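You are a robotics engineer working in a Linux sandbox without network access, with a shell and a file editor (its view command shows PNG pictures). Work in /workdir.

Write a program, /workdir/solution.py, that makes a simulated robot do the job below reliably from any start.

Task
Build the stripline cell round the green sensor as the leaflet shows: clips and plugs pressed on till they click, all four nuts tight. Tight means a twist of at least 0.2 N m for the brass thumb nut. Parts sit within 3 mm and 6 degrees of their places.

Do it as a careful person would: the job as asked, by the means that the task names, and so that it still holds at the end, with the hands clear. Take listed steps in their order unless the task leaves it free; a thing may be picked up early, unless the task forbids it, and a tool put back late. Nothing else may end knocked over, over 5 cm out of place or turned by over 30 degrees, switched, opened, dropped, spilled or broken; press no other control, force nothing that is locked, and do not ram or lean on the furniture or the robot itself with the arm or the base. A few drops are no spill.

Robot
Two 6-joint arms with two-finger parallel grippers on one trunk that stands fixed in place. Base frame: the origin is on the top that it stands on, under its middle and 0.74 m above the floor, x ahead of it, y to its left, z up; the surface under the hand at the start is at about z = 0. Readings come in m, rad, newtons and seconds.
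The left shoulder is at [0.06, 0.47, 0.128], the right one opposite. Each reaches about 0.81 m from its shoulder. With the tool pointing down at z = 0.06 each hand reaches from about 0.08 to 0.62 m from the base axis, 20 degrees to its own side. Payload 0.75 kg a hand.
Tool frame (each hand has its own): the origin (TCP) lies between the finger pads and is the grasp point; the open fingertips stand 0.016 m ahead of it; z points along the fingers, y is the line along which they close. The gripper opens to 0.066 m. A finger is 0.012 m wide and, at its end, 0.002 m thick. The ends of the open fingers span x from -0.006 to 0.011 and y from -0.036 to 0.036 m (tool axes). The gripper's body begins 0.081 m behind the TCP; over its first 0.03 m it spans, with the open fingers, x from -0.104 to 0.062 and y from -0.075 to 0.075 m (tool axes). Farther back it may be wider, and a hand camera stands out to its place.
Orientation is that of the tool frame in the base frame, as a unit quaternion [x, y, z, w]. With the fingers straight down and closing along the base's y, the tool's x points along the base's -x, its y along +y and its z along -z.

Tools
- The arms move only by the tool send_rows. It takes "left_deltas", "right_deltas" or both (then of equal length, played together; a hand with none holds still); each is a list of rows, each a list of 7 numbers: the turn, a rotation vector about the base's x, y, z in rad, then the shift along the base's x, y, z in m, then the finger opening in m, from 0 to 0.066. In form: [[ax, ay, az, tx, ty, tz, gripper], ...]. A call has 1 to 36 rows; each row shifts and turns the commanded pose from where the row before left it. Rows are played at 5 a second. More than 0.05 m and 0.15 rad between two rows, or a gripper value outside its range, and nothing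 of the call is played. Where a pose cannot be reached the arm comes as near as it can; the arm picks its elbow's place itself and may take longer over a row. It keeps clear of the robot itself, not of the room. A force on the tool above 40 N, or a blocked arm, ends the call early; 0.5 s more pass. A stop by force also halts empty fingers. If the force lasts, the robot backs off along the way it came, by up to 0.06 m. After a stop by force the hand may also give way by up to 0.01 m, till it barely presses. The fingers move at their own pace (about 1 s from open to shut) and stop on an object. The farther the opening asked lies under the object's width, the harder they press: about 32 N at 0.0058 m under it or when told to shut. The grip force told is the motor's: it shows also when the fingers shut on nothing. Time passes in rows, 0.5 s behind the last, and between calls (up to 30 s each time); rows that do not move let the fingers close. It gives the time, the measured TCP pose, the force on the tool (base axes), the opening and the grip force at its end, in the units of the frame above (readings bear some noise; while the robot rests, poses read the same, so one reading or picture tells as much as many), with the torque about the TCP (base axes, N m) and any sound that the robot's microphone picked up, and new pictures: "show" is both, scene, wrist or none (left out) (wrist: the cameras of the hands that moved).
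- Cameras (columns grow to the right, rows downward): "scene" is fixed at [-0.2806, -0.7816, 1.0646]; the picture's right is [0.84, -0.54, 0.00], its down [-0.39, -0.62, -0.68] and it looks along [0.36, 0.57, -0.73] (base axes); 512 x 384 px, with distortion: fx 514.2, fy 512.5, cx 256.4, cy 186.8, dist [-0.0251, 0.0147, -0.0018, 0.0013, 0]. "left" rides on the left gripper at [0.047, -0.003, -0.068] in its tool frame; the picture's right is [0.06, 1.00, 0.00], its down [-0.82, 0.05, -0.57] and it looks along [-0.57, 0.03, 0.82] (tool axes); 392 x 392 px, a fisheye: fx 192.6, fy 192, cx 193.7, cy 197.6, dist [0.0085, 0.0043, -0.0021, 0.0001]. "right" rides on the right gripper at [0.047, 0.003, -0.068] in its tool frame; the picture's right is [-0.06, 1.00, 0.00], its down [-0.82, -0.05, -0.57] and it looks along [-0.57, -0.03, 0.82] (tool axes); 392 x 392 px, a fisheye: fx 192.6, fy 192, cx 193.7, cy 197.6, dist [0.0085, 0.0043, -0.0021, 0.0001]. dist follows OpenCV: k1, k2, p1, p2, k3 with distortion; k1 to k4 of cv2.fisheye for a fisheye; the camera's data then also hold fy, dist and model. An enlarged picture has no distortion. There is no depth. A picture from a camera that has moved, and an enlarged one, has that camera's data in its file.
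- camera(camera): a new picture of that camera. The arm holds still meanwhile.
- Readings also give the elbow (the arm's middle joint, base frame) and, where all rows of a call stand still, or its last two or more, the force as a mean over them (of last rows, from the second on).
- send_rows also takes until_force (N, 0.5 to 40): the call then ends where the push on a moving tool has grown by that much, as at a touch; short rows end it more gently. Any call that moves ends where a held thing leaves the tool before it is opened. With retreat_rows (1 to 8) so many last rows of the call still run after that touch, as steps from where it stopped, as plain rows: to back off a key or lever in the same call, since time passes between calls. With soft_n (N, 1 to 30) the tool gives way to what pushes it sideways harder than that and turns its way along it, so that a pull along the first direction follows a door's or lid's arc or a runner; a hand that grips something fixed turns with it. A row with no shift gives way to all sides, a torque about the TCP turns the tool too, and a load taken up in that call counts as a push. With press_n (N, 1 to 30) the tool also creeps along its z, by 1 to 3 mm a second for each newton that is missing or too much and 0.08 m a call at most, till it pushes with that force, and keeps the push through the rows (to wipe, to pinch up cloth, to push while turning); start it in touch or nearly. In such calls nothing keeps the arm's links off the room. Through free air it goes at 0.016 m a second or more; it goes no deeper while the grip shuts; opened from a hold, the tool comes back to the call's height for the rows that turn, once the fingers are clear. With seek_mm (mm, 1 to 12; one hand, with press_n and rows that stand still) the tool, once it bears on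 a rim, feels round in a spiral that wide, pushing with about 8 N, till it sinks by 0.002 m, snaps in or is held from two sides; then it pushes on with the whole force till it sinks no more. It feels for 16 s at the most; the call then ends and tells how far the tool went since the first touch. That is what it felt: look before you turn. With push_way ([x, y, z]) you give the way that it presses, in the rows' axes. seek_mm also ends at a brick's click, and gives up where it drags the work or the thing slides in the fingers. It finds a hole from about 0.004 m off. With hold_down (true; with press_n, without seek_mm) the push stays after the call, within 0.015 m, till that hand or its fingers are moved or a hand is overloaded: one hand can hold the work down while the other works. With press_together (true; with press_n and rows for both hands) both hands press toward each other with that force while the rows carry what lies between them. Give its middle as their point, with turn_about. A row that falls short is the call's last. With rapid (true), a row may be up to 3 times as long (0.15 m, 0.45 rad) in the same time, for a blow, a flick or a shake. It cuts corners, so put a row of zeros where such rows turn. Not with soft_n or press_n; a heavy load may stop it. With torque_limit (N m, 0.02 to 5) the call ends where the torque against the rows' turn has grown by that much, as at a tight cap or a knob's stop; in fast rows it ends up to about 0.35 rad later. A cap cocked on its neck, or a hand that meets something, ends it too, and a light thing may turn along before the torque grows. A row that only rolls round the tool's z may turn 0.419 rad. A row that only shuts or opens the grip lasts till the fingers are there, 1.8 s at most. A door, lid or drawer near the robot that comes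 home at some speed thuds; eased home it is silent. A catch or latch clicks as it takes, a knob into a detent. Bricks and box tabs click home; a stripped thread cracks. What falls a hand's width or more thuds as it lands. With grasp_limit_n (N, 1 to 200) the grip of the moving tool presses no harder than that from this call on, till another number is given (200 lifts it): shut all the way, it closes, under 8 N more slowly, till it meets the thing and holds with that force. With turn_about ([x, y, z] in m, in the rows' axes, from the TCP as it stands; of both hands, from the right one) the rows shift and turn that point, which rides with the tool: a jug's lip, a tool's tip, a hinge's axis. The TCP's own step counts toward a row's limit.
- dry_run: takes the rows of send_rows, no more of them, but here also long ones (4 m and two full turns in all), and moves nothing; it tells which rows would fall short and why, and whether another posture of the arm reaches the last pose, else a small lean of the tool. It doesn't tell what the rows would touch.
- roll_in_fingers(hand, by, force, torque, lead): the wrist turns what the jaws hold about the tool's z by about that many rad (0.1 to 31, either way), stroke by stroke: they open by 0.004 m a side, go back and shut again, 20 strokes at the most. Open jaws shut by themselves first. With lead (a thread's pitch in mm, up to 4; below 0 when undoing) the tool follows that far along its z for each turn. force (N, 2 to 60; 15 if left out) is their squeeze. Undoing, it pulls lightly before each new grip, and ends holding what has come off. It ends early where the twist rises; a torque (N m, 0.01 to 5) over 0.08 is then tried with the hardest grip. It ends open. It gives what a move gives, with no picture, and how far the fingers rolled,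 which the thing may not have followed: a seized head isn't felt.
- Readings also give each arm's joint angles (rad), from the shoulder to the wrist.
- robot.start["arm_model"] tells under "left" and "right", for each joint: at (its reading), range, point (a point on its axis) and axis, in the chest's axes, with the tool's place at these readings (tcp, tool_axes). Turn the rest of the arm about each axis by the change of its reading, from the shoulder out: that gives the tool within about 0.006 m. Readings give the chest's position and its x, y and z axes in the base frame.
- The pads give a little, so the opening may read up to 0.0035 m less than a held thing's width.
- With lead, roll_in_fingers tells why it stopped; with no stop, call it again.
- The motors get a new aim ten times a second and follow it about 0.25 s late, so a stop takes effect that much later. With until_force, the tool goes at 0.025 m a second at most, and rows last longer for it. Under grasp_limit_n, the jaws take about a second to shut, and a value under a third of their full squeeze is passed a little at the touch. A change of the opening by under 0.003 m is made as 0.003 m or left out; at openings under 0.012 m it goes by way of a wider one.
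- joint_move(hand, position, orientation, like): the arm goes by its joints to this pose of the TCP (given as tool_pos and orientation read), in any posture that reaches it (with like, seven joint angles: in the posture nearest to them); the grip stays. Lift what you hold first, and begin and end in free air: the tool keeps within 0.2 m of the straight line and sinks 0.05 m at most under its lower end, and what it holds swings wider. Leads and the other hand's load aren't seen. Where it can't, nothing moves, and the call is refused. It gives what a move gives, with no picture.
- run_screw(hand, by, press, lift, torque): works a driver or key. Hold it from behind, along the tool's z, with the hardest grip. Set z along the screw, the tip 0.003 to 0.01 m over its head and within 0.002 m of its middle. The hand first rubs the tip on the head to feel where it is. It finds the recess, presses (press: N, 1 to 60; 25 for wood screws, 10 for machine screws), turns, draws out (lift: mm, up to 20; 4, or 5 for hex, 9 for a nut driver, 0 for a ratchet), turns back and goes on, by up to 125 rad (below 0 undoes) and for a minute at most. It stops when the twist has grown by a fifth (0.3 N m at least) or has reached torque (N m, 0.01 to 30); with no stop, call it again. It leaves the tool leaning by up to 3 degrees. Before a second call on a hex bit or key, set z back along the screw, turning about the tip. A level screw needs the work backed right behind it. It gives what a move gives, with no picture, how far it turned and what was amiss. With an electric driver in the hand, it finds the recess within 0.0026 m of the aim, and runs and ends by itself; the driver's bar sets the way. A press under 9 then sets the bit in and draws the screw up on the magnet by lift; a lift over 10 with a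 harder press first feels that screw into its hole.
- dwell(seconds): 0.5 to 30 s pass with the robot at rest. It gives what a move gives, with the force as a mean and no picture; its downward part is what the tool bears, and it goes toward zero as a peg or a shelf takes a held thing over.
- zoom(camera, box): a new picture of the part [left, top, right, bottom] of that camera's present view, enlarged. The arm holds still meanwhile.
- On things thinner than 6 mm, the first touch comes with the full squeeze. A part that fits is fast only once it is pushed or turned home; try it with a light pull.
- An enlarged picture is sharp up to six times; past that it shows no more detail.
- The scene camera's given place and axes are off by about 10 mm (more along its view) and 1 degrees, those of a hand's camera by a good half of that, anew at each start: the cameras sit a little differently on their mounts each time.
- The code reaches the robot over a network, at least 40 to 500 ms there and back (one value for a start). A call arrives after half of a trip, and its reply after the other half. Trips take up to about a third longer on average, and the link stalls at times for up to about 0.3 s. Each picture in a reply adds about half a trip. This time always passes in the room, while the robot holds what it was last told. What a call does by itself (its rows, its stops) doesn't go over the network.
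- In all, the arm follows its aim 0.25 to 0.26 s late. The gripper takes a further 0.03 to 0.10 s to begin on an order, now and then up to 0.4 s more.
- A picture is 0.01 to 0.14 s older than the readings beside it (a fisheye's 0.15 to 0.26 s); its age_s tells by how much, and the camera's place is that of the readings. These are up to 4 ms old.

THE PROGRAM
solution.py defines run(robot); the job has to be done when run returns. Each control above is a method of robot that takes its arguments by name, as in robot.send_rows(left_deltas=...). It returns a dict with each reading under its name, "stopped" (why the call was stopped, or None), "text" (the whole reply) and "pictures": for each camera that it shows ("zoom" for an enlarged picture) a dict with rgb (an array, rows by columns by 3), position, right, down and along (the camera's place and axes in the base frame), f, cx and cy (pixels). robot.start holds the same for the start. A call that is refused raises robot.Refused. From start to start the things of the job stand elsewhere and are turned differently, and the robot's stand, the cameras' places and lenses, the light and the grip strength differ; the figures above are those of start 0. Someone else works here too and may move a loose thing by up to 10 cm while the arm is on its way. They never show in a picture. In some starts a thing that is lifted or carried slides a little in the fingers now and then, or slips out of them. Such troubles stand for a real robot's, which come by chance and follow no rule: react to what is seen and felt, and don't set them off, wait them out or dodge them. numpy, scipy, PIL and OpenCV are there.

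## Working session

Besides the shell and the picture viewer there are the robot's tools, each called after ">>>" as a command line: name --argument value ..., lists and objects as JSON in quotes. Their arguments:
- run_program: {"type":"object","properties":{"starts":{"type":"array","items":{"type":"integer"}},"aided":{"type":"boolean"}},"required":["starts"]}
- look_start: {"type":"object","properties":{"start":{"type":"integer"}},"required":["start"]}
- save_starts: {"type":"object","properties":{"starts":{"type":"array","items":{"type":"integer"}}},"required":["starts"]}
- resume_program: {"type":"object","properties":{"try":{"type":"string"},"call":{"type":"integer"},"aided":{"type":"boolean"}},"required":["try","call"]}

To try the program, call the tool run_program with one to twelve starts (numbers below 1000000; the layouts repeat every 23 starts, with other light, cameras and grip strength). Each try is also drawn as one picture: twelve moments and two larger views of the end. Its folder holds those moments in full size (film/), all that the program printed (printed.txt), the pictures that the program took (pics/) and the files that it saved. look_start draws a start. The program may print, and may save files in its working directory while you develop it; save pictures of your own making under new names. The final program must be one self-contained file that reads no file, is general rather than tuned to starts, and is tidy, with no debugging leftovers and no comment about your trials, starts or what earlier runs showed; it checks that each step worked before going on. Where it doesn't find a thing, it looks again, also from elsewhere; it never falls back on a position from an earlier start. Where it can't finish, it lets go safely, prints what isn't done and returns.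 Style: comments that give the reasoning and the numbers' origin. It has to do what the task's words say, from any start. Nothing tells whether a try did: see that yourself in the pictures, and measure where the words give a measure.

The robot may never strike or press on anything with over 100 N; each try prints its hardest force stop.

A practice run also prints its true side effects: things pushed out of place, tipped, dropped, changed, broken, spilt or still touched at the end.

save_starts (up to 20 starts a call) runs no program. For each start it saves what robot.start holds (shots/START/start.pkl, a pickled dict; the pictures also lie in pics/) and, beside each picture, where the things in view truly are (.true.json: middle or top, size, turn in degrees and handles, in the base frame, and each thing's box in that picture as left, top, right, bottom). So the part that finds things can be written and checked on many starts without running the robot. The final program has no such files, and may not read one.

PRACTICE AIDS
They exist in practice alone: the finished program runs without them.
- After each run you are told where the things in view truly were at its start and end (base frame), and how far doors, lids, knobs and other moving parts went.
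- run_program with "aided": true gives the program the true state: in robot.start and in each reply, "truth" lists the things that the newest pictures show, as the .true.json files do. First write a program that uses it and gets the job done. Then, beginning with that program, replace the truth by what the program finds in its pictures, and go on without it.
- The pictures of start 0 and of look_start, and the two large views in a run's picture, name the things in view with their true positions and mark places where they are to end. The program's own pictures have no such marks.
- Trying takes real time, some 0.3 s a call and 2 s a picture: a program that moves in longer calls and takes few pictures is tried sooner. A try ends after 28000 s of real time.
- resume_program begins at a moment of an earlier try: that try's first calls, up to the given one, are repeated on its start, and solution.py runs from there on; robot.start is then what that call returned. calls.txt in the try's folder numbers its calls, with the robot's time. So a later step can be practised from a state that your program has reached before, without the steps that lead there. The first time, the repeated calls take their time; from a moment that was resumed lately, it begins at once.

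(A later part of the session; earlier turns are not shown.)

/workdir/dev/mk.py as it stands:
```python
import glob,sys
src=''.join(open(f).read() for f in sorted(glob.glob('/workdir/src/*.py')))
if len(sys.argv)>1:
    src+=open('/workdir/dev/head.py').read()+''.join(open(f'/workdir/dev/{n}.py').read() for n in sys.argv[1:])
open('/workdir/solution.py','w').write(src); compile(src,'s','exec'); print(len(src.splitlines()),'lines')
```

>>> run_program --starts '[22,301,309,310,311,312,313,314,315,316,317,318]'

```text
start 22: the program ran to its end; ended at 1325 s after 906 calls; force stops 0; side effects: none; picture: runs/074_start22/film.png
truly, at the start (base frame, m): pillar middle [0.378, 0.256, 0.044], turned 180.0 degrees; pillar middle [0.378, 0.204, 0.044], turned 180.0 degrees; pillar middle [0.326, 0.256, 0.044], turned 180.0 degrees; pillar middle [0.326, 0.204, 0.044], turned 180.0 degrees; white insulator middle [0.166, 0.179, 0.017], turned -98.0 degrees; white insulator middle [0.133, 0.228, 0.017], turned 155.0 degrees; green sensor middle [0.502, -0.326, 0.009], turned 18.0 degrees; copper strip middle [0.445, 0.125, 0.013], turned -87.0 degrees; cell roof middle [0.486, 0.015, 0.027], turned -88.0 degrees; brass thumb nut middle [0.464, -0.256, 0.009], turned -176.0 degrees; brass thumb nut middle [0.465, -0.164, 0.013], turned 49.0 degrees; brass thumb nut middle [0.405, -0.187, 0.009], turned 44.0 degrees; brass thumb nut middle [0.331, -0.362, 0.009], turned -125.0 degrees; contact clip middle [0.275, 0.167, 0.008], turned 176.0 degrees; contact clip middle [0.529, 0.223, 0.008], turned 160.0 degrees; blue attenuator middle [0.285, -0.422, 0.009], turned 84.0 degrees
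truly, at the end (base frame, m): pillar middle [0.225, 0.029, 0.048], turned -179.0 degrees; pillar middle [0.337, 0.03, 0.048], turned -162.0 degrees; pillar middle [0.338, -0.074, 0.048], turned 117.0 degrees; pillar middle [0.226, -0.075, 0.048], turned 136.0 degrees; white insulator middle [0.281, 0.067, 0.029], turned -98.0 degrees; white insulator middle [0.283, -0.112, 0.029], turned 50.0 degrees; copper strip middle [0.282, -0.022, 0.047], turned -89.0 degrees; cell roof middle [0.282, -0.023, 0.097], turned 91.0 degrees; brass thumb nut middle [0.225, 0.029, 0.095], turned 177.0 degrees; brass thumb nut middle [0.227, -0.075, 0.095], turned 38.0 degrees; brass thumb nut middle [0.339, -0.074, 0.095], turned 45.0 degrees; brass thumb nut middle [0.337, 0.03, 0.095], turned -137.0 degrees; contact clip middle [0.283, -0.113, 0.056], turned 103.0 degrees; contact clip middle [0.281, 0.067, 0.056], turned 162.0 degrees; blue attenuator middle [0.281, 0.117, 0.04], turned 87.0 degrees; red load middle [0.283, -0.163, 0.035], turned -50.0 degrees
[905] The cell is built.

start 301: the program ran to its end; ended at 1466 s after 918 calls; force stops 0; side effects: none; picture: runs/074_start301/film.png
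truly, at the start (base frame, m): pillar middle [0.383, 0.279, 0.044], turned -174.0 degrees; pillar middle [0.389, 0.228, 0.044], turned -174.0 degrees; pillar middle [0.332, 0.274, 0.044], turned -174.0 degrees; pillar middle [0.337, 0.222, 0.044], turned -174.0 degrees; white insulator middle [0.157, 0.169, 0.017], turned -71.0 degrees; white insulator middle [0.466, 0.285, 0.017], turned 24.0 degrees; green sensor middle [0.498, -0.322, 0.009], turned -76.0 degrees; copper strip middle [0.474, 0.108, 0.013], turned -87.0 degrees; cell roof middle [0.498, -0.117, 0.026], turned 91.0 degrees; brass thumb nut middle [0.427, -0.392, 0.009], turned 47.0 degrees; brass thumb nut middle [0.309, -0.367, 0.009], turned 64.0 degrees; brass thumb nut middle [0.393, -0.185, 0.009], turned -63.0 degrees; brass thumb nut middle [0.178, -0.4, 0.009], turned 73.0 degrees; contact clip middle [0.402, 0.101, 0.008], turned 120.0 degrees; contact clip middle [0.401, 0.058, 0.008], turned -167.0 degrees; blue attenuator middle [0.156, -0.31, 0.009], turned -115.0 degrees
truly, at the end (base frame, m): pillar middle [0.227, 0.03, 0.048], turned 166.0 degrees; pillar middle [0.34, 0.03, 0.048], turned 180.0 degrees; pillar middle [0.34, -0.074, 0.048], turned 114.0 degrees; pillar middle [0.228, -0.075, 0.048], turned 114.0 degrees; white insulator middle [0.284, -0.113, 0.029], turned 101.0 degrees; white insulator middle [0.283, 0.068, 0.029], turned 10.0 degrees; copper strip middle [0.284, -0.022, 0.047], turned -90.0 degrees; cell roof middle [0.284, -0.022, 0.097], turned 90.0 degrees; brass thumb nut middle [0.34, -0.074, 0.095], turned 41.0 degrees; brass thumb nut middle [0.227, 0.029, 0.095], turned 39.0 degrees; brass thumb nut middle [0.228, -0.075, 0.095], turned -71.0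 degrees; brass thumb nut middle [0.339, 0.03, 0.095], turned -149.0 degrees; contact clip middle [0.283, 0.067, 0.056], turned 109.0 degrees; contact clip middle [0.284, -0.113, 0.056], turned -162.0 degrees; blue attenuator middle [0.283, 0.117, 0.04], turned 118.0 degrees; red load middle [0.284, -0.163, 0.035], turned -57.0 degrees
[917] The cell is built.

start 309: the program ran to its end; ended at 1422 s after 987 calls; force stops 0; side effects: none; picture: runs/074_start309/film.png
truly, at the start (base frame, m): pillar middle [0.372, 0.245, 0.044], turned 180.0 degrees; pillar middle [0.371, 0.193, 0.044], turned 180.0 degrees; pillar middle [0.32, 0.246, 0.044], turned 180.0 degrees; pillar middle [0.319, 0.194, 0.044], turned 180.0 degrees; white insulator middle [0.322, 0.301, 0.017], turned -173.0 degrees; green sensor middle [0.451, -0.209, 0.009], turned -75.0 degrees; copper strip middle [0.459, 0.159, 0.013], turned -88.0 degrees; cell roof middle [0.486, -0.042, 0.026], turned 82.0 degrees; brass thumb nut middle [0.468, -0.357, 0.009], turned 0.0 degrees; brass thumb nut middle [0.128, -0.17, 0.017], turned -175.0 degrees; brass thumb nut middle [0.277, -0.296, 0.009], turned 74.0 degrees; brass thumb nut middle [0.129, -0.284, 0.009], turned 68.0 degrees; contact clip middle [0.394, 0.355, 0.008], turned 129.0 degrees; contact clip middle [0.145, 0.191, 0.008], turned -142.0 degrees; blue attenuator middle [0.518, -0.189, 0.009], turned 171.0 degrees; red load middle [0.278, -0.245, 0.009], turned 8.0 degrees
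truly, at the end (base frame, m): pillar middle [0.228, 0.033, 0.048], turned -180.0 degrees; pillar middle [0.34, -0.071, 0.048], turned 115.0 degrees; pillar middle [0.228, -0.071, 0.048], turned 99.0 degrees; white insulator middle [0.285, -0.109, 0.029], turned -81.0 degrees; copper strip middle [0.284, -0.019, 0.047], turned -90.0 degrees; cell roof middle [0.284, -0.019, 0.097], turned 90.0 degrees; brass thumb nut middle [0.34, -0.071, 0.095], turned -9.0 degrees; brass thumb nut middle [0.228, -0.071, 0.095], turned -171.0 degrees; brass thumb nut middle [0.228, 0.033, 0.095], turned 152.0 degrees; brass thumb nut middle [0.34, 0.033, 0.095], turned 9.0 degrees; contact clip middle [0.284, 0.071, 0.056], turned 131.0 degrees; contact clip middle [0.285, -0.109, 0.056], turned 157.0 degrees; blue attenuator middle [0.284, 0.121, 0.04], turned 34.0 degrees; red load middle [0.284, -0.159, 0.035], turned -77.0 degrees; coaxial plug holder middle [0.35, -0.27, 0.007], turned -90.0 degrees; cell parts board middle [0.288, 0.227, 0.01], turned -88.0 degrees
[246] Trouble: the left arm stopped: stopped in row 5 (left hand): the held thing left the tool;
[369] Trouble: the seat is out of reach as the pillar now sits in the fingers
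[373] Trouble: the pillar has turned in the fingers
[378] Trouble: the pillar has turned in the fingers
[382] Trouble: the pillar has turned in the fingers
[986] The cell is built.

start 310: the program ran to its end; ended at 2833 s after 1571 calls; force stops 0; side effects: none; picture: runs/074_start310/film.png
truly, at the start (base frame, m): pillar middle [0.372, 0.266, 0.044], turned -173.0 degrees; pillar middle [0.378, 0.215, 0.044], turned -173.0 degrees; pillar middle [0.32, 0.26, 0.044], turned -173.0 degrees; pillar middle [0.326, 0.209, 0.044], turned -173.0 degrees; white insulator middle [0.59, 0.195, 0.017], turned -78.0 degrees; white insulator middle [0.395, 0.039, 0.017], turned 67.0 degrees; green sensor middle [0.314, -0.373, 0.009], turned -96.0 degrees; copper strip middle [0.457, 0.115, 0.013], turned -90.0 degrees; cell roof middle [0.459, -0.108, 0.026], turned -88.0 degrees; brass thumb nut middle [0.523, -0.306, 0.009], turned -83.0 degrees; brass thumb nut middle [0.158, -0.002, 0.009], turned 34.0 degrees; brass thumb nut middle [0.201, -0.335, 0.012], turned 179.0 degrees; brass thumb nut middle [0.068, -0.186, 0.009], turned -85.0 degrees; contact clip middle [0.235, 0.202, 0.016], turned -56.0 degrees; contact clip middle [0.115, 0.233, 0.008], turned 7.0 degrees; blue attenuator middle [0.049, -0.306, 0.009], turned -20.0 degrees
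truly, at the end (base frame, m): pillar middle [0.23, -0.07, 0.048], turned 114.0 degrees; pillar middle [0.343, -0.071, 0.048], turned 84.0 degrees; pillar middle [0.343, 0.033, 0.048], turned -143.0 degrees; white insulator middle [0.287, 0.071, 0.029], turned -153.0 degrees; white insulator middle [0.287, -0.109, 0.029], turned 172.0 degrees; copper strip middle [0.286, -0.018, 0.047], turned -90.0 degrees; cell roof middle [0.286, -0.018, 0.097], turned -90.0 degrees; brass thumb nut middle [0.343, -0.07, 0.095], turned -97.0 degrees; brass thumb nut middle [0.231, 0.034, 0.095], turned 5.0 degrees; brass thumb nut middle [0.343, 0.034, 0.095], turned -152.0 degrees; brass thumb nut middle [0.231, -0.07, 0.095], turned -83.0 degrees; contact clip middle [0.287, 0.072, 0.056], turned -87.0 degrees; contact clip middle [0.287, -0.108, 0.056], turned 113.0 degrees; blue attenuator middle [0.286, 0.121, 0.04], turned 9.0 degrees; red load middle [0.287, -0.158, 0.035], turned -41.0 degrees; coaxial plug holder middle [0.35, -0.27, 0.007], turned -90.0 degrees
[318] Trouble: the pillar sticks half way
[330] Trouble: the left arm can't get where it is sent
[579] Trouble: no nut is to be seen
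[632] Trouble: no nut is to be seen
[685] Trouble: no nut is to be seen
[751] Trouble: the seat is out of reach as the nut now sits in the fingers
[904] Trouble: the nut has left the fingers
[911] Trouble: the nut is not on its seat
[1501] Trouble: the right arm can't get where it is sent
[1570] The cell is built.

start 311: the program ran to its end; ended at 1690 s after 920 calls; force stops 0; side effects: none; picture: runs/074_start311/film.png
truly, at the start (base frame, m): pillar middle [0.378, 0.256, 0.044], turned 180.0 degrees; pillar middle [0.378, 0.204, 0.044], turned 180.0 degrees; pillar middle [0.326, 0.256, 0.044], turned 180.0 degrees; pillar middle [0.326, 0.204, 0.044], turned 180.0 degrees; white insulator middle [0.058, 0.156, 0.017], turned 130.0 degrees; white insulator middle [0.298, 0.383, 0.017], turned -82.0 degrees; green sensor middle [0.485, -0.264, 0.009], turned 169.0 degrees; copper strip middle [0.488, 0.121, 0.013], turned -93.0 degrees; cell roof middle [0.485, -0.106, 0.026], turned -89.0 degrees; brass thumb nut middle [0.339, -0.37, 0.009], turned 88.0 degrees; brass thumb nut middle [0.443, -0.393, 0.009], turned -161.0 degrees; brass thumb nut middle [0.407, -0.266, 0.009], turned -19.0 degrees; brass thumb nut middle [0.088, -0.172, 0.009], turned 138.0 degrees; contact clip middle [0.431, 0.298, 0.008], turned 150.0 degrees; contact clip middle [0.054, 0.278, 0.008], turned 112.0 degrees; blue attenuator middle [0.135, -0.076, 0.009], turned -16.0 degrees
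truly, at the end (base frame, m): pillar middle [0.227, 0.032, 0.048], turned 124.0 degrees; pillar middle [0.34, 0.032, 0.048], turned 130.0 degrees; pillar middle [0.34, -0.072, 0.048], turned 114.0 degrees; pillar middle [0.228, -0.073, 0.048], turned 124.0 degrees; white insulator middle [0.284, -0.111, 0.029], turned 85.0 degrees; white insulator middle [0.284, 0.07, 0.029], turned -98.0 degrees; copper strip middle [0.283, -0.02, 0.047], turned -90.0 degrees; cell roof middle [0.283, -0.02, 0.097], turned -90.0 degrees; brass thumb nut middle [0.339, 0.032, 0.095], turned 140.0 degrees; brass thumb nut middle [0.228, -0.073, 0.095], turned -170.0 degrees; brass thumb nut middle [0.34, -0.072, 0.095], turned 18.0 degrees; brass thumb nut middle [0.227, 0.031, 0.095], turned 38.0 degrees; contact clip middle [0.284, -0.11, 0.056], turned -21.0 degrees; blue attenuator middle [0.283, 0.121, 0.04], turned 81.0 degrees; red load middle [0.283, -0.16, 0.035], turned -3.0 degrees; coaxial plug holder middle [0.35, -0.27, 0.007], turned -90.0 degrees
[919] The cell is built.

start 312: the program ran to its end; ended at 1378 s after 868 calls; force stops 0; side effects: none; picture: runs/074_start312/film.png
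truly, at the start (base frame, m): pillar middle [0.363, 0.301, 0.044], turned -162.0 degrees; pillar middle [0.378, 0.251, 0.044], turned -162.0 degrees; pillar middle [0.313, 0.285, 0.044], turned -162.0 degrees; pillar middle [0.329, 0.236, 0.044], turned -162.0 degrees; white insulator middle [0.531, 0.127, 0.017], turned 76.0 degrees; white insulator middle [0.068, 0.224, 0.017], turned 32.0 degrees; green sensor middle [0.072, -0.327, 0.009], turned -89.0 degrees; copper strip middle [0.457, 0.115, 0.013], turned -90.0 degrees; cell roof middle [0.478, -0.075, 0.023], turned 178.0 degrees; brass thumb nut middle [0.114, -0.195, 0.009], turned 111.0 degrees; brass thumb nut middle [0.374, -0.391, 0.009], turned -143.0 degrees; brass thumb nut middle [0.299, -0.361, 0.009], turned -11.0 degrees; brass thumb nut middle [0.214, -0.399, 0.009], turned -2.0 degrees; contact clip middle [0.254, 0.31, 0.008], turned 23.0 degrees; contact clip middle [0.06, 0.061, 0.008], turned 102.0 degrees; blue attenuator middle [0.465, -0.315, 0.009], turned -89.0 degrees
truly, at the end (base frame, m): pillar middle [0.228, -0.072, 0.048], turned -141.0 degrees; pillar middle [0.341, 0.032, 0.048], turned -162.0 degrees; pillar middle [0.341, -0.072, 0.048], turned -147.0 degrees; pillar middle [0.228, 0.032, 0.048], turned -177.0 degrees; white insulator middle [0.284, 0.07, 0.029], turned 77.0 degrees; white insulator middle [0.285, -0.11, 0.029], turned -118.0 degrees; copper strip middle [0.285, -0.019, 0.047], turned -90.0 degrees; cell roof middle [0.284, -0.019, 0.097], turned -90.0 degrees; brass thumb nut middle [0.229, -0.072, 0.095], turned 116.0 degrees; brass thumb nut middle [0.341, -0.072, 0.095], turned -154.0 degrees; brass thumb nut middle [0.228, 0.032, 0.095],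 turned -34.0 degrees; brass thumb nut middle [0.34, 0.032, 0.095], turned 168.0 degrees; contact clip middle [0.285, -0.11, 0.056], turned -170.0 degrees; contact clip middle [0.284, 0.07, 0.056], turned 149.0 degrees; blue attenuator middle [0.285, 0.12, 0.04], turned 176.0 degrees; red load middle [0.284, -0.16, 0.035], turned -47.0 degrees
[248] Trouble: the left arm stopped: stopped in row 10 (left hand): the held thing left the tool
[303] Trouble: the left arm can't get where it is sent
[867] The cell is built.

start 313: the program ran to its end; ended at 1630 s after 986 calls; force stops 0; side effects: none; picture: runs/074_start313/film.png
truly, at the start (base frame, m): pillar middle [0.333, 0.243, 0.044], turned -179.0 degrees; pillar middle [0.334, 0.191, 0.044], turned -179.0 degrees; pillar middle [0.281, 0.242, 0.044], turned -179.0 degrees; pillar middle [0.282, 0.19, 0.044], turned -179.0 degrees; white insulator middle [0.227, 0.32, 0.017], turned -43.0 degrees; white insulator middle [0.166, 0.116, 0.017], turned 111.0 degrees; green sensor middle [0.041, -0.122, 0.009], turned -94.0 degrees; copper strip middle [0.498, 0.124, 0.013], turned -96.0 degrees; cell roof middle [0.479, -0.14, 0.026], turned -99.0 degrees; brass thumb nut middle [0.162, -0.014, 0.009], turned -86.0 degrees; brass thumb nut middle [0.51, -0.351, 0.009], turned -60.0 degrees; brass thumb nut middle [0.396, -0.348, 0.009], turned 29.0 degrees; brass thumb nut middle [0.156, -0.373, 0.009], turned 80.0 degrees; contact clip middle [0.184, 0.204, 0.016], turned -104.0 degrees; contact clip middle [0.409, 0.271, 0.008], turned 53.0 degrees; blue attenuator middle [0.215, -0.369, 0.009], turned -179.0 degrees
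truly, at the end (base frame, m): pillar middle [0.227, -0.073, 0.048], turned -152.0 degrees; pillar middle [0.227, 0.03, 0.048], turned 167.0 degrees; pillar middle [0.339, -0.073, 0.048], turned -112.0 degrees; pillar middle [0.338, 0.031, 0.048], turned 136.0 degrees; white insulator middle [0.283, -0.112, 0.029], turned 101.0 degrees; white insulator middle [0.282, 0.069, 0.029], turned 86.0 degrees; green sensor middle [0.283, -0.021, 0.021], turned -90.0 degrees; copper strip middle [0.282, -0.021, 0.047], turned -90.0 degrees; cell roof middle [0.283, -0.021, 0.097], turned -90.0 degrees; brass thumb nut middle [0.226, 0.03, 0.095], turned -98.0 degrees; brass thumb nut middle [0.339, -0.073, 0.095], turned -63.0 degrees; brass thumb nut middle [0.227, -0.074, 0.095], turned 8.0 degrees; brass thumb nut middle [0.338, 0.031, 0.095], turned -153.0 degrees; contact clip middle [0.283, -0.112, 0.056], turned 157.0 degrees; contact clip middle [0.282, 0.068, 0.056], turned 39.0 degrees; blue attenuator middle [0.282, 0.119, 0.04], turned 37.0 degrees
[46] Trouble: the sensor is no longer where it was
[985] The cell is built.

start 314: the program ran to its end; ended at 1277 s after 812 calls; force stops 0; side effects: none; picture: runs/074_start314/film.png
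truly, at the start (base frame, m): pillar middle [0.252, 0.249, 0.044], turned -178.0 degrees; pillar middle [0.254, 0.197, 0.044], turned -178.0 degrees; pillar middle [0.2, 0.248, 0.044], turned -178.0 degrees; pillar middle [0.202, 0.196, 0.044], turned -178.0 degrees; white insulator middle [-0.009, 0.202, 0.017], turned 143.0 degrees; white insulator middle [0.353, 0.335, 0.017], turned -113.0 degrees; green sensor middle [0.3, -0.39, 0.009], turned -84.0 degrees; copper strip middle [0.403, 0.122, 0.013], turned -77.0 degrees; cell roof middle [0.357, -0.162, 0.026], turned -89.0 degrees; brass thumb nut middle [0.348, -0.319, 0.009], turned -35.0 degrees; brass thumb nut middle [0.003, -0.212, 0.009], turned -135.0 degrees; brass thumb nut middle [0.033, -0.085, 0.009], turned -3.0 degrees; brass thumb nut middle [0.189, -0.372, 0.009], turned 163.0 degrees; contact clip middle [0.165, 0.256, 0.016], turned 0.0 degrees; contact clip middle [0.301, 0.179, 0.008], turned -7.0 degrees; blue attenuator middle [0.067, -0.314, 0.009], turned -116.0 degrees
truly, at the end (base frame, m): pillar middle [0.127, -0.075, 0.048], turned -133.0 degrees; pillar middle [0.128, 0.029, 0.048], turned 163.0 degrees; pillar middle [0.239, -0.076, 0.048], turned -119.0 degrees; pillar middle [0.24, 0.028, 0.048], turned 153.0 degrees; white insulator middle [0.183, -0.114, 0.029], turned 65.0 degrees; white insulator middle [0.185, 0.066, 0.029], turned -140.0 degrees; copper strip middle [0.184, -0.024, 0.047], turned -91.0 degrees; cell roof middle [0.183, -0.023, 0.097], turned -91.0 degrees; brass thumb nut middle [0.239, -0.076, 0.095], turned -50.0 degrees; brass thumb nut middle [0.127, -0.075, 0.095], turned 153.0 degrees; brass thumb nut middle [0.24, 0.028, 0.095], turned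 -25.0 degrees; brass thumb nut middle [0.128, 0.029, 0.095], turned 106.0 degrees; contact clip middle [0.183, -0.114, 0.056], turned -61.0 degrees; contact clip middle [0.185, 0.066, 0.056], turned -8.0 degrees; blue attenuator middle [0.185, 0.116, 0.04], turned -21.0 degrees; red load middle [0.183, -0.163, 0.035], turned -45.0 degrees
[75] Trouble: the insulator is no longer where it was
[811] The cell is built.

start 315: the program ran to its end; ended at 1512 s after 983 calls; force stops 0; side effects: none; picture: runs/074_start315/film.png
truly, at the start (base frame, m): pillar middle [0.263, 0.268, 0.044], turned 178.0 degrees; pillar middle [0.261, 0.216, 0.044], turned 178.0 degrees; pillar middle [0.211, 0.27, 0.044], turned 178.0 degrees; pillar middle [0.209, 0.218, 0.044], turned 178.0 degrees; white insulator middle [0.449, 0.218, 0.017], turned -21.0 degrees; white insulator middle [0.464, 0.164, 0.017], turned 108.0 degrees; green sensor middle [0.329, -0.37, 0.009], turned -133.0 degrees; copper strip middle [0.357, 0.115, 0.013], turned -90.0 degrees; cell roof middle [0.378, -0.024, 0.026], turned -111.0 degrees; brass thumb nut middle [0.433, -0.176, 0.009], turned -125.0 degrees; brass thumb nut middle [0.299, -0.261, 0.009], turned -105.0 degrees; brass thumb nut middle [0.425, -0.288, 0.009], turned -46.0 degrees; brass thumb nut middle [0.024, -0.207, 0.009], turned 122.0 degrees; contact clip middle [-0.098, 0.115, 0.008], turned 3.0 degrees; contact clip middle [0.07, 0.045, 0.008], turned 161.0 degrees; blue attenuator middle [0.367, -0.231, 0.009], turned 155.0 degrees
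truly, at the end (base frame, m): pillar middle [0.131, 0.028, 0.048], turned 172.0 degrees; pillar middle [0.24, -0.077, 0.048], turned 55.0 degrees; white insulator middle [0.184, -0.115, 0.029], turned 56.0 degrees; copper strip middle [0.186, -0.024, 0.047], turned -91.0 degrees; cell roof middle [0.186, -0.025, 0.097], turned -91.0 degrees; brass thumb nut middle [0.241, -0.078, 0.095], turned -120.0 degrees; brass thumb nut middle [0.129, -0.076, 0.095], turned -103.0 degrees; brass thumb nut middle [0.242, 0.026, 0.095], turned 7.0 degrees; brass thumb nut middle [0.13, 0.028, 0.095], turned 34.0 degrees; contact clip middle [0.187, 0.065, 0.056], turned 174.0 degrees; blue attenuator middle [0.187, 0.115, 0.04], turned 40.0 degrees; red load middle [0.183, -0.165, 0.035], turned -40.0 degrees; coaxial plug holder middle [0.25, -0.27, 0.007], turned -90.0 degrees; cell parts board middle [0.182, 0.248, 0.01], turned -91.0 degrees; brass nut board middle [0.15, -0.27, 0.004], turned -90.0 degrees; roof rest middle [0.364, -0.115, 0.006], turned -90.0 degrees
[229] Trouble: the pillar sticks half way
[982] The cell is built.

start 316: the program ran to its end; ended at 1339 s after 856 calls; force stops 0; side effects: none; picture: runs/074_start316/film.png
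truly, at the start (base frame, m): pillar middle [0.378, 0.256, 0.044], turned 180.0 degrees; pillar middle [0.378, 0.204, 0.044], turned 180.0 degrees; pillar middle [0.326, 0.256, 0.044], turned 180.0 degrees; pillar middle [0.326, 0.204, 0.044], turned 180.0 degrees; white insulator middle [0.131, 0.281, 0.017], turned -27.0 degrees; white insulator middle [0.2, 0.321, 0.017], turned -24.0 degrees; green sensor middle [0.436, -0.354, 0.009], turned -102.0 degrees; copper strip middle [0.45, 0.131, 0.013], turned -92.0 degrees; cell roof middle [0.467, -0.028, 0.026], turned 77.0 degrees; brass thumb nut middle [0.533, -0.199, 0.009], turned -72.0 degrees; brass thumb nut middle [0.095, -0.328, 0.009], turned -42.0 degrees; brass thumb nut middle [0.22, -0.376, 0.009], turned -51.0 degrees; brass thumb nut middle [0.171, -0.308, 0.009], turned 16.0 degrees; contact clip middle [0.528, 0.136, 0.008], turned 164.0 degrees; contact clip middle [0.156, 0.177, 0.008], turned 178.0 degrees; blue attenuator middle [0.416, -0.226, 0.009], turned -25.0 degrees
truly, at the end (base frame, m): pillar middle [0.226, -0.076, 0.048], turned 172.0 degrees; pillar middle [0.224, 0.029, 0.048], turned 178.0 degrees; pillar middle [0.338, -0.074, 0.048], turned -133.0 degrees; pillar middle [0.337, 0.03, 0.048], turned 132.0 degrees; white insulator middle [0.283, -0.113, 0.029], turned 171.0 degrees; white insulator middle [0.279, 0.067, 0.029], turned 7.0 degrees; copper strip middle [0.281, -0.022, 0.047], turned -89.0 degrees; cell roof middle [0.281, -0.023, 0.097], turned 91.0 degrees; brass thumb nut middle [0.338, -0.074, 0.095], turned -66.0 degrees; brass thumb nut middle [0.336, 0.03, 0.095], turned 64.0 degrees; brass thumb nut middle [0.224, 0.028, 0.095], turned 49.0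 degrees; brass thumb nut middle [0.226, -0.076, 0.095], turned 6.0 degrees; contact clip middle [0.283, -0.113, 0.056], turned 87.0 degrees; contact clip middle [0.279, 0.067, 0.056], turned -146.0 degrees; blue attenuator middle [0.278, 0.115, 0.04], turned 105.0 degrees; red load middle [0.283, -0.163, 0.035], turned -55.0 degrees
[183] Trouble: the clip is no longer where it was
[855] The cell is built.

start 317: the program ran to its end; ended at 1448 s after 918 calls; force stops 0; side effects: none; picture: runs/074_start317/film.png
truly, at the start (base frame, m): pillar middle [0.286, 0.265, 0.044], turned -179.0 degrees; pillar middle [0.287, 0.213, 0.044], turned -179.0 degrees; pillar middle [0.234, 0.264, 0.044], turned -179.0 degrees; pillar middle [0.236, 0.212, 0.044], turned -179.0 degrees; white insulator middle [0.085, 0.352, 0.017], turned 113.0 degrees; white insulator middle [0.32, 0.318, 0.017], turned 24.0 degrees; green sensor middle [0.391, -0.333, 0.009], turned 9.0 degrees; copper strip middle [0.411, 0.121, 0.013], turned -99.0 degrees; cell roof middle [0.413, -0.124, 0.026], turned 90.0 degrees; brass thumb nut middle [0.281, -0.415, 0.009], turned -180.0 degrees; brass thumb nut middle [0.187, -0.397, 0.009], turned 40.0 degrees; brass thumb nut middle [0.262, -0.365, 0.009], turned -55.0 degrees; brass thumb nut middle [0.357, -0.262, 0.009], turned 53.0 degrees; contact clip middle [0.288, 0.148, 0.008], turned -80.0 degrees; contact clip middle [0.171, 0.337, 0.008], turned -79.0 degrees; blue attenuator middle [0.012, -0.166, 0.009], turned -113.0 degrees
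truly, at the end (base frame, m): pillar middle [0.129, 0.03, 0.048], turned 168.0 degrees; pillar middle [0.24, 0.03, 0.048], turned 165.0 degrees; pillar middle [0.24, -0.075, 0.048], turned 66.0 degrees; pillar middle [0.128, -0.074, 0.048], turned 63.0 degrees; white insulator middle [0.184, -0.113, 0.029], turned -72.0 degrees; white insulator middle [0.185, 0.067, 0.029], turned -5.0 degrees; green sensor middle [0.185, -0.022, 0.021], turned 90.0 degrees; copper strip middle [0.184, -0.022, 0.047], turned -90.0 degrees; cell roof middle [0.184, -0.023, 0.097], turned 90.0 degrees; brass thumb nut middle [0.128, -0.074, 0.095], turned 171.0 degrees; brass thumb nut middle [0.24, 0.029, 0.095], turned 167.0 degrees; brass thumb nut middle [0.128, 0.03, 0.095], turned 42.0 degrees; contact clip middle [0.185, 0.067, 0.056], turned -117.0 degrees; contact clip middle [0.184, -0.113, 0.056], turned 25.0 degrees; blue attenuator middle [0.184, 0.118, 0.04], turned 36.0 degrees; red load middle [0.183, -0.163, 0.035], turned -125.0 degrees
[159] Trouble: the clip is no longer where it was
[225] Trouble: the left arm stopped: stopped in row 6 (left hand): the held thing left the tool;
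[247] Trouble: the left arm stopped: stopped in row 5 (left hand): the held thing left the tool;
[339] Trouble: the left arm can't get where it is sent
[916] The cell is built.

start 318: the program ran to its end; ended at 1476 s after 892 calls; force stops 0; side effects: none; picture: runs/074_start318/film.png
truly, at the start (base frame, m): pillar middle [0.361, 0.324, 0.044], turned -165.0 degrees; pillar middle [0.374, 0.274, 0.044], turned -165.0 degrees; pillar middle [0.31, 0.311, 0.044], turned -165.0 degrees; pillar middle [0.324, 0.261, 0.044], turned -165.0 degrees; white insulator middle [0.009, 0.131, 0.017], turned 99.0 degrees; white insulator middle [0.178, 0.143, 0.017], turned -175.0 degrees; green sensor middle [0.378, -0.391, 0.009], turned -157.0 degrees; copper strip middle [0.479, 0.136, 0.013], turned -85.0 degrees; cell roof middle [0.489, -0.107, 0.026], turned -88.0 degrees; brass thumb nut middle [0.05, -0.172, 0.009], turned -123.0 degrees; brass thumb nut middle [0.095, -0.055, 0.009], turned 100.0 degrees; brass thumb nut middle [0.285, -0.339, 0.017], turned 33.0 degrees; brass thumb nut middle [0.561, -0.333, 0.009], turned 9.0 degrees; contact clip middle [0.393, 0.125, 0.008], turned 57.0 degrees; contact clip middle [0.4, 0.026, 0.008], turned -75.0 degrees; blue attenuator middle [0.43, -0.259, 0.009], turned 111.0 degrees
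truly, at the end (base frame, m): pillar middle [0.226, -0.075, 0.048], turned -123.0 degrees; pillar middle [0.226, 0.029, 0.048], turned -179.0 degrees; pillar middle [0.338, -0.075, 0.048], turned -127.0 degrees; pillar middle [0.338, 0.028, 0.048], turned -136.0 degrees; white insulator middle [0.282, -0.113, 0.029], turned -118.0 degrees; white insulator middle [0.282, 0.067, 0.029], turned -160.0 degrees; copper strip middle [0.282, -0.023, 0.047], turned -90.0 degrees; cell roof middle [0.282, -0.023, 0.097], turned -90.0 degrees; brass thumb nut middle [0.226, -0.075, 0.095], turned 162.0 degrees; brass thumb nut middle [0.226, 0.029, 0.095], turned 58.0 degrees; brass thumb nut middle [0.338, 0.029, 0.095], turned 31.0 degrees; brass thumb nut middle [0.338, -0.075, 0.095], turned -27.0 degrees; contact clip middle [0.282, 0.067, 0.056], turned 60.0 degrees; contact clip middle [0.282, -0.113, 0.056], turned -20.0 degrees; blue attenuator middle [0.282, 0.117, 0.04], turned 74.0 degrees; red load middle [0.282, -0.163, 0.035], turned -50.0 degrees
[46] Trouble: the sensor is no longer where it was
[427] Trouble: the right arm stopped: stopped in row 5 (right hand): the held thing left the too
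[891] The cell is built.
```

```bash
cd /workdir; echo "--309"; awk -F'[][]' '$2>=340 && $2<=420' runs/074_start309/trace.txt | cut -c1-190 | head -60; echo "--310"; awk -F'[][]' '$2>=300 && $2<=345' runs/074_start310/trace.txt | cut -c1-190 | head -40
```

```text
--309
[343]   seen pillar l [ 0.5  0.3  1.1  0.1 -0.1] 0.74 U 13.05
[343] CP pillar2 528 1097
[346]   seen pillar l [-2.2  5.3  0.5  0.7  0. ] 0.74 U 9.22
[346] take pillar l direct 0.7 20 20 [0.321, 0.195, 0.045]
[357]   held [5.9 0.2 7.7 4.4] [0.27, 0.27, 0.27] w 16.3
[358]   plate [-1.5 -1.3  0.1] [0.73 0.73 0.73] trim [-2.3 -0.9 -0.7 -0.2  0.  -0.1] 0.6
[362]     at [ 1.7 -1.5 96.5] [-0.7 -0.9 12.6]
[363]     bear 7 [ 0.3  2.9 -0.4] [ 2.1  2.3 96.1] [-1.   1.8 13.7]
[364]     bear 7 [ 0.2  2.2 -0.6] [ 2.4  5.  95.5] [ 0.3 -2.4 13.9]
[368]   held [-15.3  -0.4  17.7 -13.9] [0.37, 0.37, 0.37] w 16.3
[369]   plate [ 1.1  1.  -0. ] [0.71 0.71 0.71] trim [-0.  -0.3  0.7  0.1  0.5  0. ] 0.58
[369] TROUBLE above
[370] CP pillar2 559 1158
[373]   held [-67.8   0.2 -25.5 -59.9] [0.22, 0.22, 0.22] w 16.3
[373] TROUBLE above
[375] CP pillar2 566 1169
[378]   held [63.7 -0.1 19.6 52.1] [0.35, 0.35, 0.35] w 16.3
[378]   plate [0. 0. 0.] [0 0 0] trim [0. 0. 0. 0. 0. 0.] 0.58
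[378] TROUBLE above
[379] CP pillar2 573 1180
[382]   held [16.2 -0.9 -1.1 15.7] [0.77, 0.77, 0.77] w 16.3
[382] TROUBLE above
[384] CP pillar2 581 1193
[387]   held [-0.2  0.3 -0.1 -0.1] [0.68, 0.68, 0.68] w 16.3
[388]   plate [ 0.1 -0.2  0.1] [0.74 0.74 0.74] trim [-0.2 -0.3 -0.1 -0.3  0.1 -0. ] 0.56
[391]     at [ 0.8 -0.8 88.4] [  4.4 -17.5   4.2]
[392]     bear 7 [-0.8  2.2 -0.7] [-0.4  2.6 87.7] [0.1 1.  8.3]
[393]     bear 7 [-0.2  0.3 -0. ] [-0.8  3.2 87.7] [-0.4  2.2  7.3]
[397]   held [-2.3 -0.3  0.7 -2. ] [0.65, 0.65, 0.65] w 16.3
[398]   plate [-0.1  0.2 -0. ] [0.75 0.75 0.75] trim [-0.5 -0.4  0.1 -0.1  0.1  0. ] 0.57
[401]     at [-0.1  0.8 84.3] [  4.1 -16.4   5. ]
[402]     at [-0.1  0.7 74.4] [  4.2 -14.9   3.5]
[403]     at [-0.3  0.9 62.1] [ 1.3 -4.   3.5]
[404]     at [ 0.3 -0.1 37.3] [ 2.3 -7.1  4.7]
[405]     at [ 0.3 -0.7 13.1] [ 1.5 -5.7  3.7]
[406]     at [ 0.3 -1.1  0.9] [ 0.4 -3.1  5.5]
[411]   seen pillar l [ 1.  -0.   0.7 -0.  -0.1] 0.67 U 12.67
[411] CP pillar3 611 1259
[414]   seen pillar l [-5.   6.6  1.1  0.6  0.1] 0.7 U 9.7
[414] take pillar l direct 1.21 30 30 [0.319, 0.249, 0.046]
--310
[303]   held [ 0.1  0.7  0.1 -0.1] [0.61, 0.61, 0.61] w 16.7
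[304]   plate [0.6 0.  0.1] [0.79 0.79 0.79] trim [-0.1 -0.3  0.2 -0.   0.1 -0.1] 0.78
[307]     at [-0.4  0.8 85.9] [ 1.3 -4.2  2.9]
[308]     bear 7 [-4.6  2.4 -9.7] [-6.2  4.6 76.2] [ 3.5 -8.9  6.5]
[309]     at [-5.2  2.9 76. ] [  6.9 -14.6   4.9]
[310]     bear 9 [-0.4  1.1  0.1] [-5.7  4.2 76.1] [ 2.2 -6.8 11.2]
[311]     at [-5.9  3.9 75.7] [-5.6 11.8  4.2]
[312]     bear 9 [1.3 0.5 0.1] [-5.1  4.4 75.8] [ -1.3 -10.4  13.4]
[313]     at [-4.7  3.9 75.6] [-1.5  6.4  5.2]
[314]     bear 9 [-1.8 -0.2 -0.2] [-6.2  3.8 75.5] [ 11.3 -11.2  10. ]
[315]     at [-5.7  3.3 75.6] [-5.3 10.7  3.7]
[316]     bear 9 [ 0.2  1.8 -0.3] [-5.9  4.8 75.3] [  6.8 -23.3  13.9]
[317]     at [-5.8  4.5 75.4] [-2.4  7.7  5. ]
[318]     bear 9 [-0.4 -1.  -0.2] [-6.1  3.6 75.2] [ 4.2 -3.2 11.6]
[318] TROUBLE above
[320] CP pillar3 586 1238
[323]   held [-8.3 -0.5  2.9 -8.6] [0.61, 0.61, 0.61] w 16.3
[324]   plate [0.1 0.4 0. ] [0.78 0.78 0.78] trim [-0.3 -0.1  0.2 -0.1 -0.  -0.1] 0.79
[326]     at [ 1.7 -2.6 88.4] [  7.5 -16.3   6.2]
[327]     bear 7 [ 0.4 -0.2 -0.2] [ 2.3 -2.9 88.3] [ 2.8 -7.5 14.7]
[328]     bear 7 [0. 0. 0.] [ 2.3 -2.9 88.3] [-5.  10.8  7.1]
[330] resync command line l [-3.  3.  5. -0.  0. -0.] moved [-0. -0.  1. -0.  0.  0.]
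[330]   plate [0. 0. 0.] [0 0 0] trim [0. 0. 0. 0. 0. 0.] 0.79
[330] TROUBLE above
[331] CP pillar3 600 1268
[334]   held [ 0.8  0.2 -0.7  0.7] [0.64, 0.64, 0.64] w 16.3
[335]   plate [-0.2  0.  -0.1] [0.75 0.75 0.75] trim [-0.5  0.2  0.8  0.1  0.1 -0. ] 0.75
[337]     at [-0.3  0.3 88.5] [  5.8 -12.2   1.7]
[338]     bear 7 [ -2.1   3.4 -11.3] [-3.2  5.1 77.1] [ 2.  -4.1  3.7]
[339]     at [-2.3  3.2 71.1] [  7.8 -14.2   4. ]
[340]     at [-2.3  2.8 67.2] [-6.5 12.9  0.6]
[341]     at [-1.3  1.1 48.8] [ 1.6 -3.3  5.6]
[342]     at [-1.2  1.3 25. ] [-3.1  6.7  1.1]
[343]     at [-1.3  1.   3.9] [ 1.5 -2.   2.7]
[344]     at [-0.9  0.7  3.5] [-3.2  6.5  0.4]
```

```bash
cd /workdir && echo "--310"; awk -F'[][]' '$2>=515 && $2<=790' runs/074_start310/trace.txt | cut -c1-190 | head -70;  awk -F'[][]' '$2>=1480 && $2<=1520' runs/074_start310/trace.txt | cut -c1-190 | head -24; echo "--312"; awk -F'[][]' '$2>=285 && $2<=310' runs/074_start312/trace.txt | cut -c1-190 | head -20; echo "--317"; awk -F'[][]' '$2>=320 && $2<=346' runs/074_start317/trace.txt | cut -c1-190 | head -20
```

```text
--310
[515]     bear 7 [ 0.1  0.1 -0.1] [ 2.2  1.  10. ] [-2.9 -4.2  9.3]
[516]     at [2.1 1.1 9.9] [-6.7 -8.1  5.8]
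[521]   seen nut r NONE
[537]   seen nut l NONE
[579] TROUBLE above
[580] CP nut3 1080 1922
[582] resync command go l [-3.  4.  1. -0.  0. -0.] moved [-0.  1.  1.  0.  0. -0.]
[590]   seen nut l NONE
[632] TROUBLE above
[633] CP nut3 1215 2072
[642]   seen nut l NONE
[671] resync command go r [-2. -2. -1.  0.  0. -0.] moved [ 1.  1. -0.  0. -0.  0.]
[685] TROUBLE above
[686] CP nut3 1349 2217
[717]   seen nut l [ 2.8  3.8  9.4 -4.8  4.3] 0.31 U 102.51
[717] hunt nut [([0.351, 0.037, 0.112], 'U', 0.31)]
[720]   seen nut l [-2.8 -2.9 -4.3 -3.  -1. ] 0.38 U 97.85
[720] take nut l direct 0.04 0 0 [0.348, 0.034, 0.107]
[730]   held [ -2.4   0.1   1.3 -14.7] [0.26, 0.26, 0.26] w 26.5
[731]   plate [ 0.5 -1.6  0.5] [0.64 0.64 0.64] trim [-0.2 -0.6 -0.9  0.6 -0.2  0. ] 0.42
[733]     at [ 5.1  0.7 12.3] [ 4.5 -9.   7.3]
[734]     bear 7 [-0.1 -0.1 -0.1] [ 5.   0.6 12.3] [ 5.7 -8.3 12.9]
[735]     bear 7 [-0.1 -0.2 -0.1] [ 5.   0.3 12.1] [-4.   5.7  7.6]
[739]   held [-2.1 -0.1 -3.3  3.1] [0.17, 0.17, 0.17] w 16.5
[740]   plate [ 0.   0.2 -0.1] [0.59 0.59 0.59] trim [-0.3 -0.4 -1.2  0.7 -0.4  0. ] 0.54
[742] resync command line l [-1. -1. -7.  1.  0. -0.] moved [ 0. -0. -0. -0. -0. -0.]
[744]     at [-0.1 -0.5 19.4] [  6.9 -12.2   8.1]
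[745]     bear 7 [-0.1 -0.1 -0. ] [-0.2 -0.6 19.4] [ 4.3 -9.1 14.9]
[746]     bear 7 [-0.1 -0.1 -0.1] [-0.3 -0.8 19.2] [ 5.1 -8.7 15.3]
[750]   held [-3.1 -0.   0.1 -9.7] [0.17, 0.17, 0.17] w 16.5
[751]   plate [0.1 0.  0.1] [0.59 0.59 0.59] trim [-0.7 -1.6 -0.7  0.7 -0.4  0.1] 0.0
[751] TROUBLE above
[755] resync command line l [-3. -1.  3. -0.  0. -0.] moved [ 0. -1. -5.  0.  0. -0.]
[755] CP nut3 1470 2386
[764]   seen nut l [-0.5  1.4  2.3  1.7 -0.2] 0.73 L 3.1
[764] hunt nut [([0.422, 0.081, 0.016], 'L', 0.73)]
[767]   seen nut l [-0.2 -0.7 -3.5 -4.4  0.4] 0.51 L -1.65
[770]   seen nut l [ 0.9  0.3  1.9  4.1 -0.4] 0.53 L 1.5
[770] take nut l direct 4.16 40 50 [0.423, 0.081, 0.014]
[783]   held [-0.5  0.2 -0.   0.1] [0.67, 0.67, 0.67] w 24.8
[784]   plate [-0.6  0.7  0.1] [0.63 0.63 0.63] trim [-0.6 -0.9 -2.3  0.4 -0.2 -0. ] 0.61
[788]     at [-0.4  0.4 11.2] [ 3.3 -1.8  2. ]
[789]     bear 7 [ 0.6 -1.  -6.7] [ 0.1 -0.5  4.5] [-8.1  7.   3. ]
[1492] screw [0.23 0.03] 39.29 39.59 6 9 13 12 20 21 15 16 23 31 45 45
[1492] CP blue0 2670 5090
[1495]   seen blue plug r [-0.   0.8  2.4  0.7  1.7] 0.83 L 0.95
[1495] take blue plug r to [0.13 0.19] 4.88 30 30 [0.047, -0.307, 0.01]
[1501] TROUBLE above
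[1503] CP blue0 2692 5110
[1506]   held [ 0.1  0.2 -1.7 -6.2] [0.81, 0.81, 0.81] w 15.6
[1517]   seen blue plug l [  -1.7    2.9    1.9  -90.8 -155.3] 0.71 L 1.09
[1517] take blue plug l direct 2.17 40 50 [0.158, 0.123, 0.01]
--312
[285]   seen pillar l [ 0.5  1.1  0.4  0.  -0. ] 0.62 U 12.39
[285] CP pillar2 479 993
[288]   seen pillar l [-1.7  1.   0.3 -0.3  0.6] 0.68 U 9.6
[288] take pillar l direct 0.72 20 20 [0.372, 0.299, 0.046]
[296]   held [ 0.9  0.1 15.4  5.8] [0.54, 0.54, 0.54] w 16.3
[297]   plate [-0.2 -0.6 -0.1] [0.79 0.79 0.79] trim [ 0.5 -0.3  0.1  0.2  0.1  0. ] 0.66
[300]     at [-0.2 -1.4 89.5] [  7.3 -15.8   6.3]
[301]     bear 7 [ 0.4 -0.2  0.1] [-0.2 -1.4 89.6] [-4.3  8.9  6.6]
[302]     bear 7 [-0.1 -0.   0. ] [-0.4 -1.4 89.6] [-3.6 10.1  6.4]
[303]   plate [0. 0. 0.] [0 0 0] trim [0. 0. 0. 0. 0. 0.] 0.66
[303] TROUBLE above
[304] CP pillar2 507 1037
[307]   held [-8.1 -0.4 -0.9 -6.1] [0.62, 0.62, 0.62] w 16.3
[308]   plate [ 0.4  0.4 -0.1] [0.72 0.72 0.72] trim [ 0.3 -1.   0.3  0.1 -0.1 -0.1] 0.68
--317
[323]   held [ 0.1  0.3  0.5 -0.2] [0.65, 0.65, 0.65] w 16.8
[324]   plate [-1.5 -0.8 -0.1] [0.75 0.75 0.75] trim [-1.1 -1.1  0.2 -0.  -0.1 -0.1] 0.62
[327]     at [ 0.2  1.4 88.4] [  0.  -10.3  10.5]
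[328]     bear 7 [-1.1  2.1 -0.3] [-1.4  4.1 88.1] [-0.5  2.   7. ]
[329]     bear 7 [-2.   2.9 -0.5] [-3.9  7.9 87.6] [-1.4  4.3  6.3]
[333]   held [-7.6 -0.9  0.1 -7.9] [0.64, 0.64, 0.64] w 16.8
[334]   plate [-0.1  0.6  0.1] [0.75 0.75 0.75] trim [-1.6  0.1 -0.4 -0.2 -0.3 -0.1] 0.63
[336]     at [-1.4 -0.9 88.1] [  1.6 -20.5   6.5]
[337]     bear 7 [-0.9  0.8 -0.1] [-2.8  0.4 88. ] [-2.4 12.7  4.7]
[338]     bear 7 [-0.5  0.3 -0.2] [-3.4  0.9 87.8] [-0.7 -0.7  9.2]
[339]   plate [0. 0. 0.] [0 0 0] trim [0. 0. 0. 0. 0. 0.] 0.63
[339] TROUBLE above
[340] CP pillar2 566 1042
[343]   held [-3.2  0.4  0.2 -3.2] [0.67, 0.67, 0.67] w 16.6
```

```bash
cd /workdir && python dev/mk.py && python dev/lint.py; grep -nE '^.{121,}$' solution.py; grep -niE 'truth|debug|trial|todo|open\(|pickle|imwrite|\.save|start [0-9]|earlier run|practice' solution.py; grep -n "print(" solution.py; cp solution.py tmp/clean_075.py
```

```text
2578 lines
unused def run
unused arg edges eye
unused arg edges step
long Counter()
2439:                print(f"Trouble: {trouble}")
2575:        print("The cell is built.")
2577:        print("Not done:", ", ".join(kind.name for kind in STEPS if kind not in builder.done))
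```

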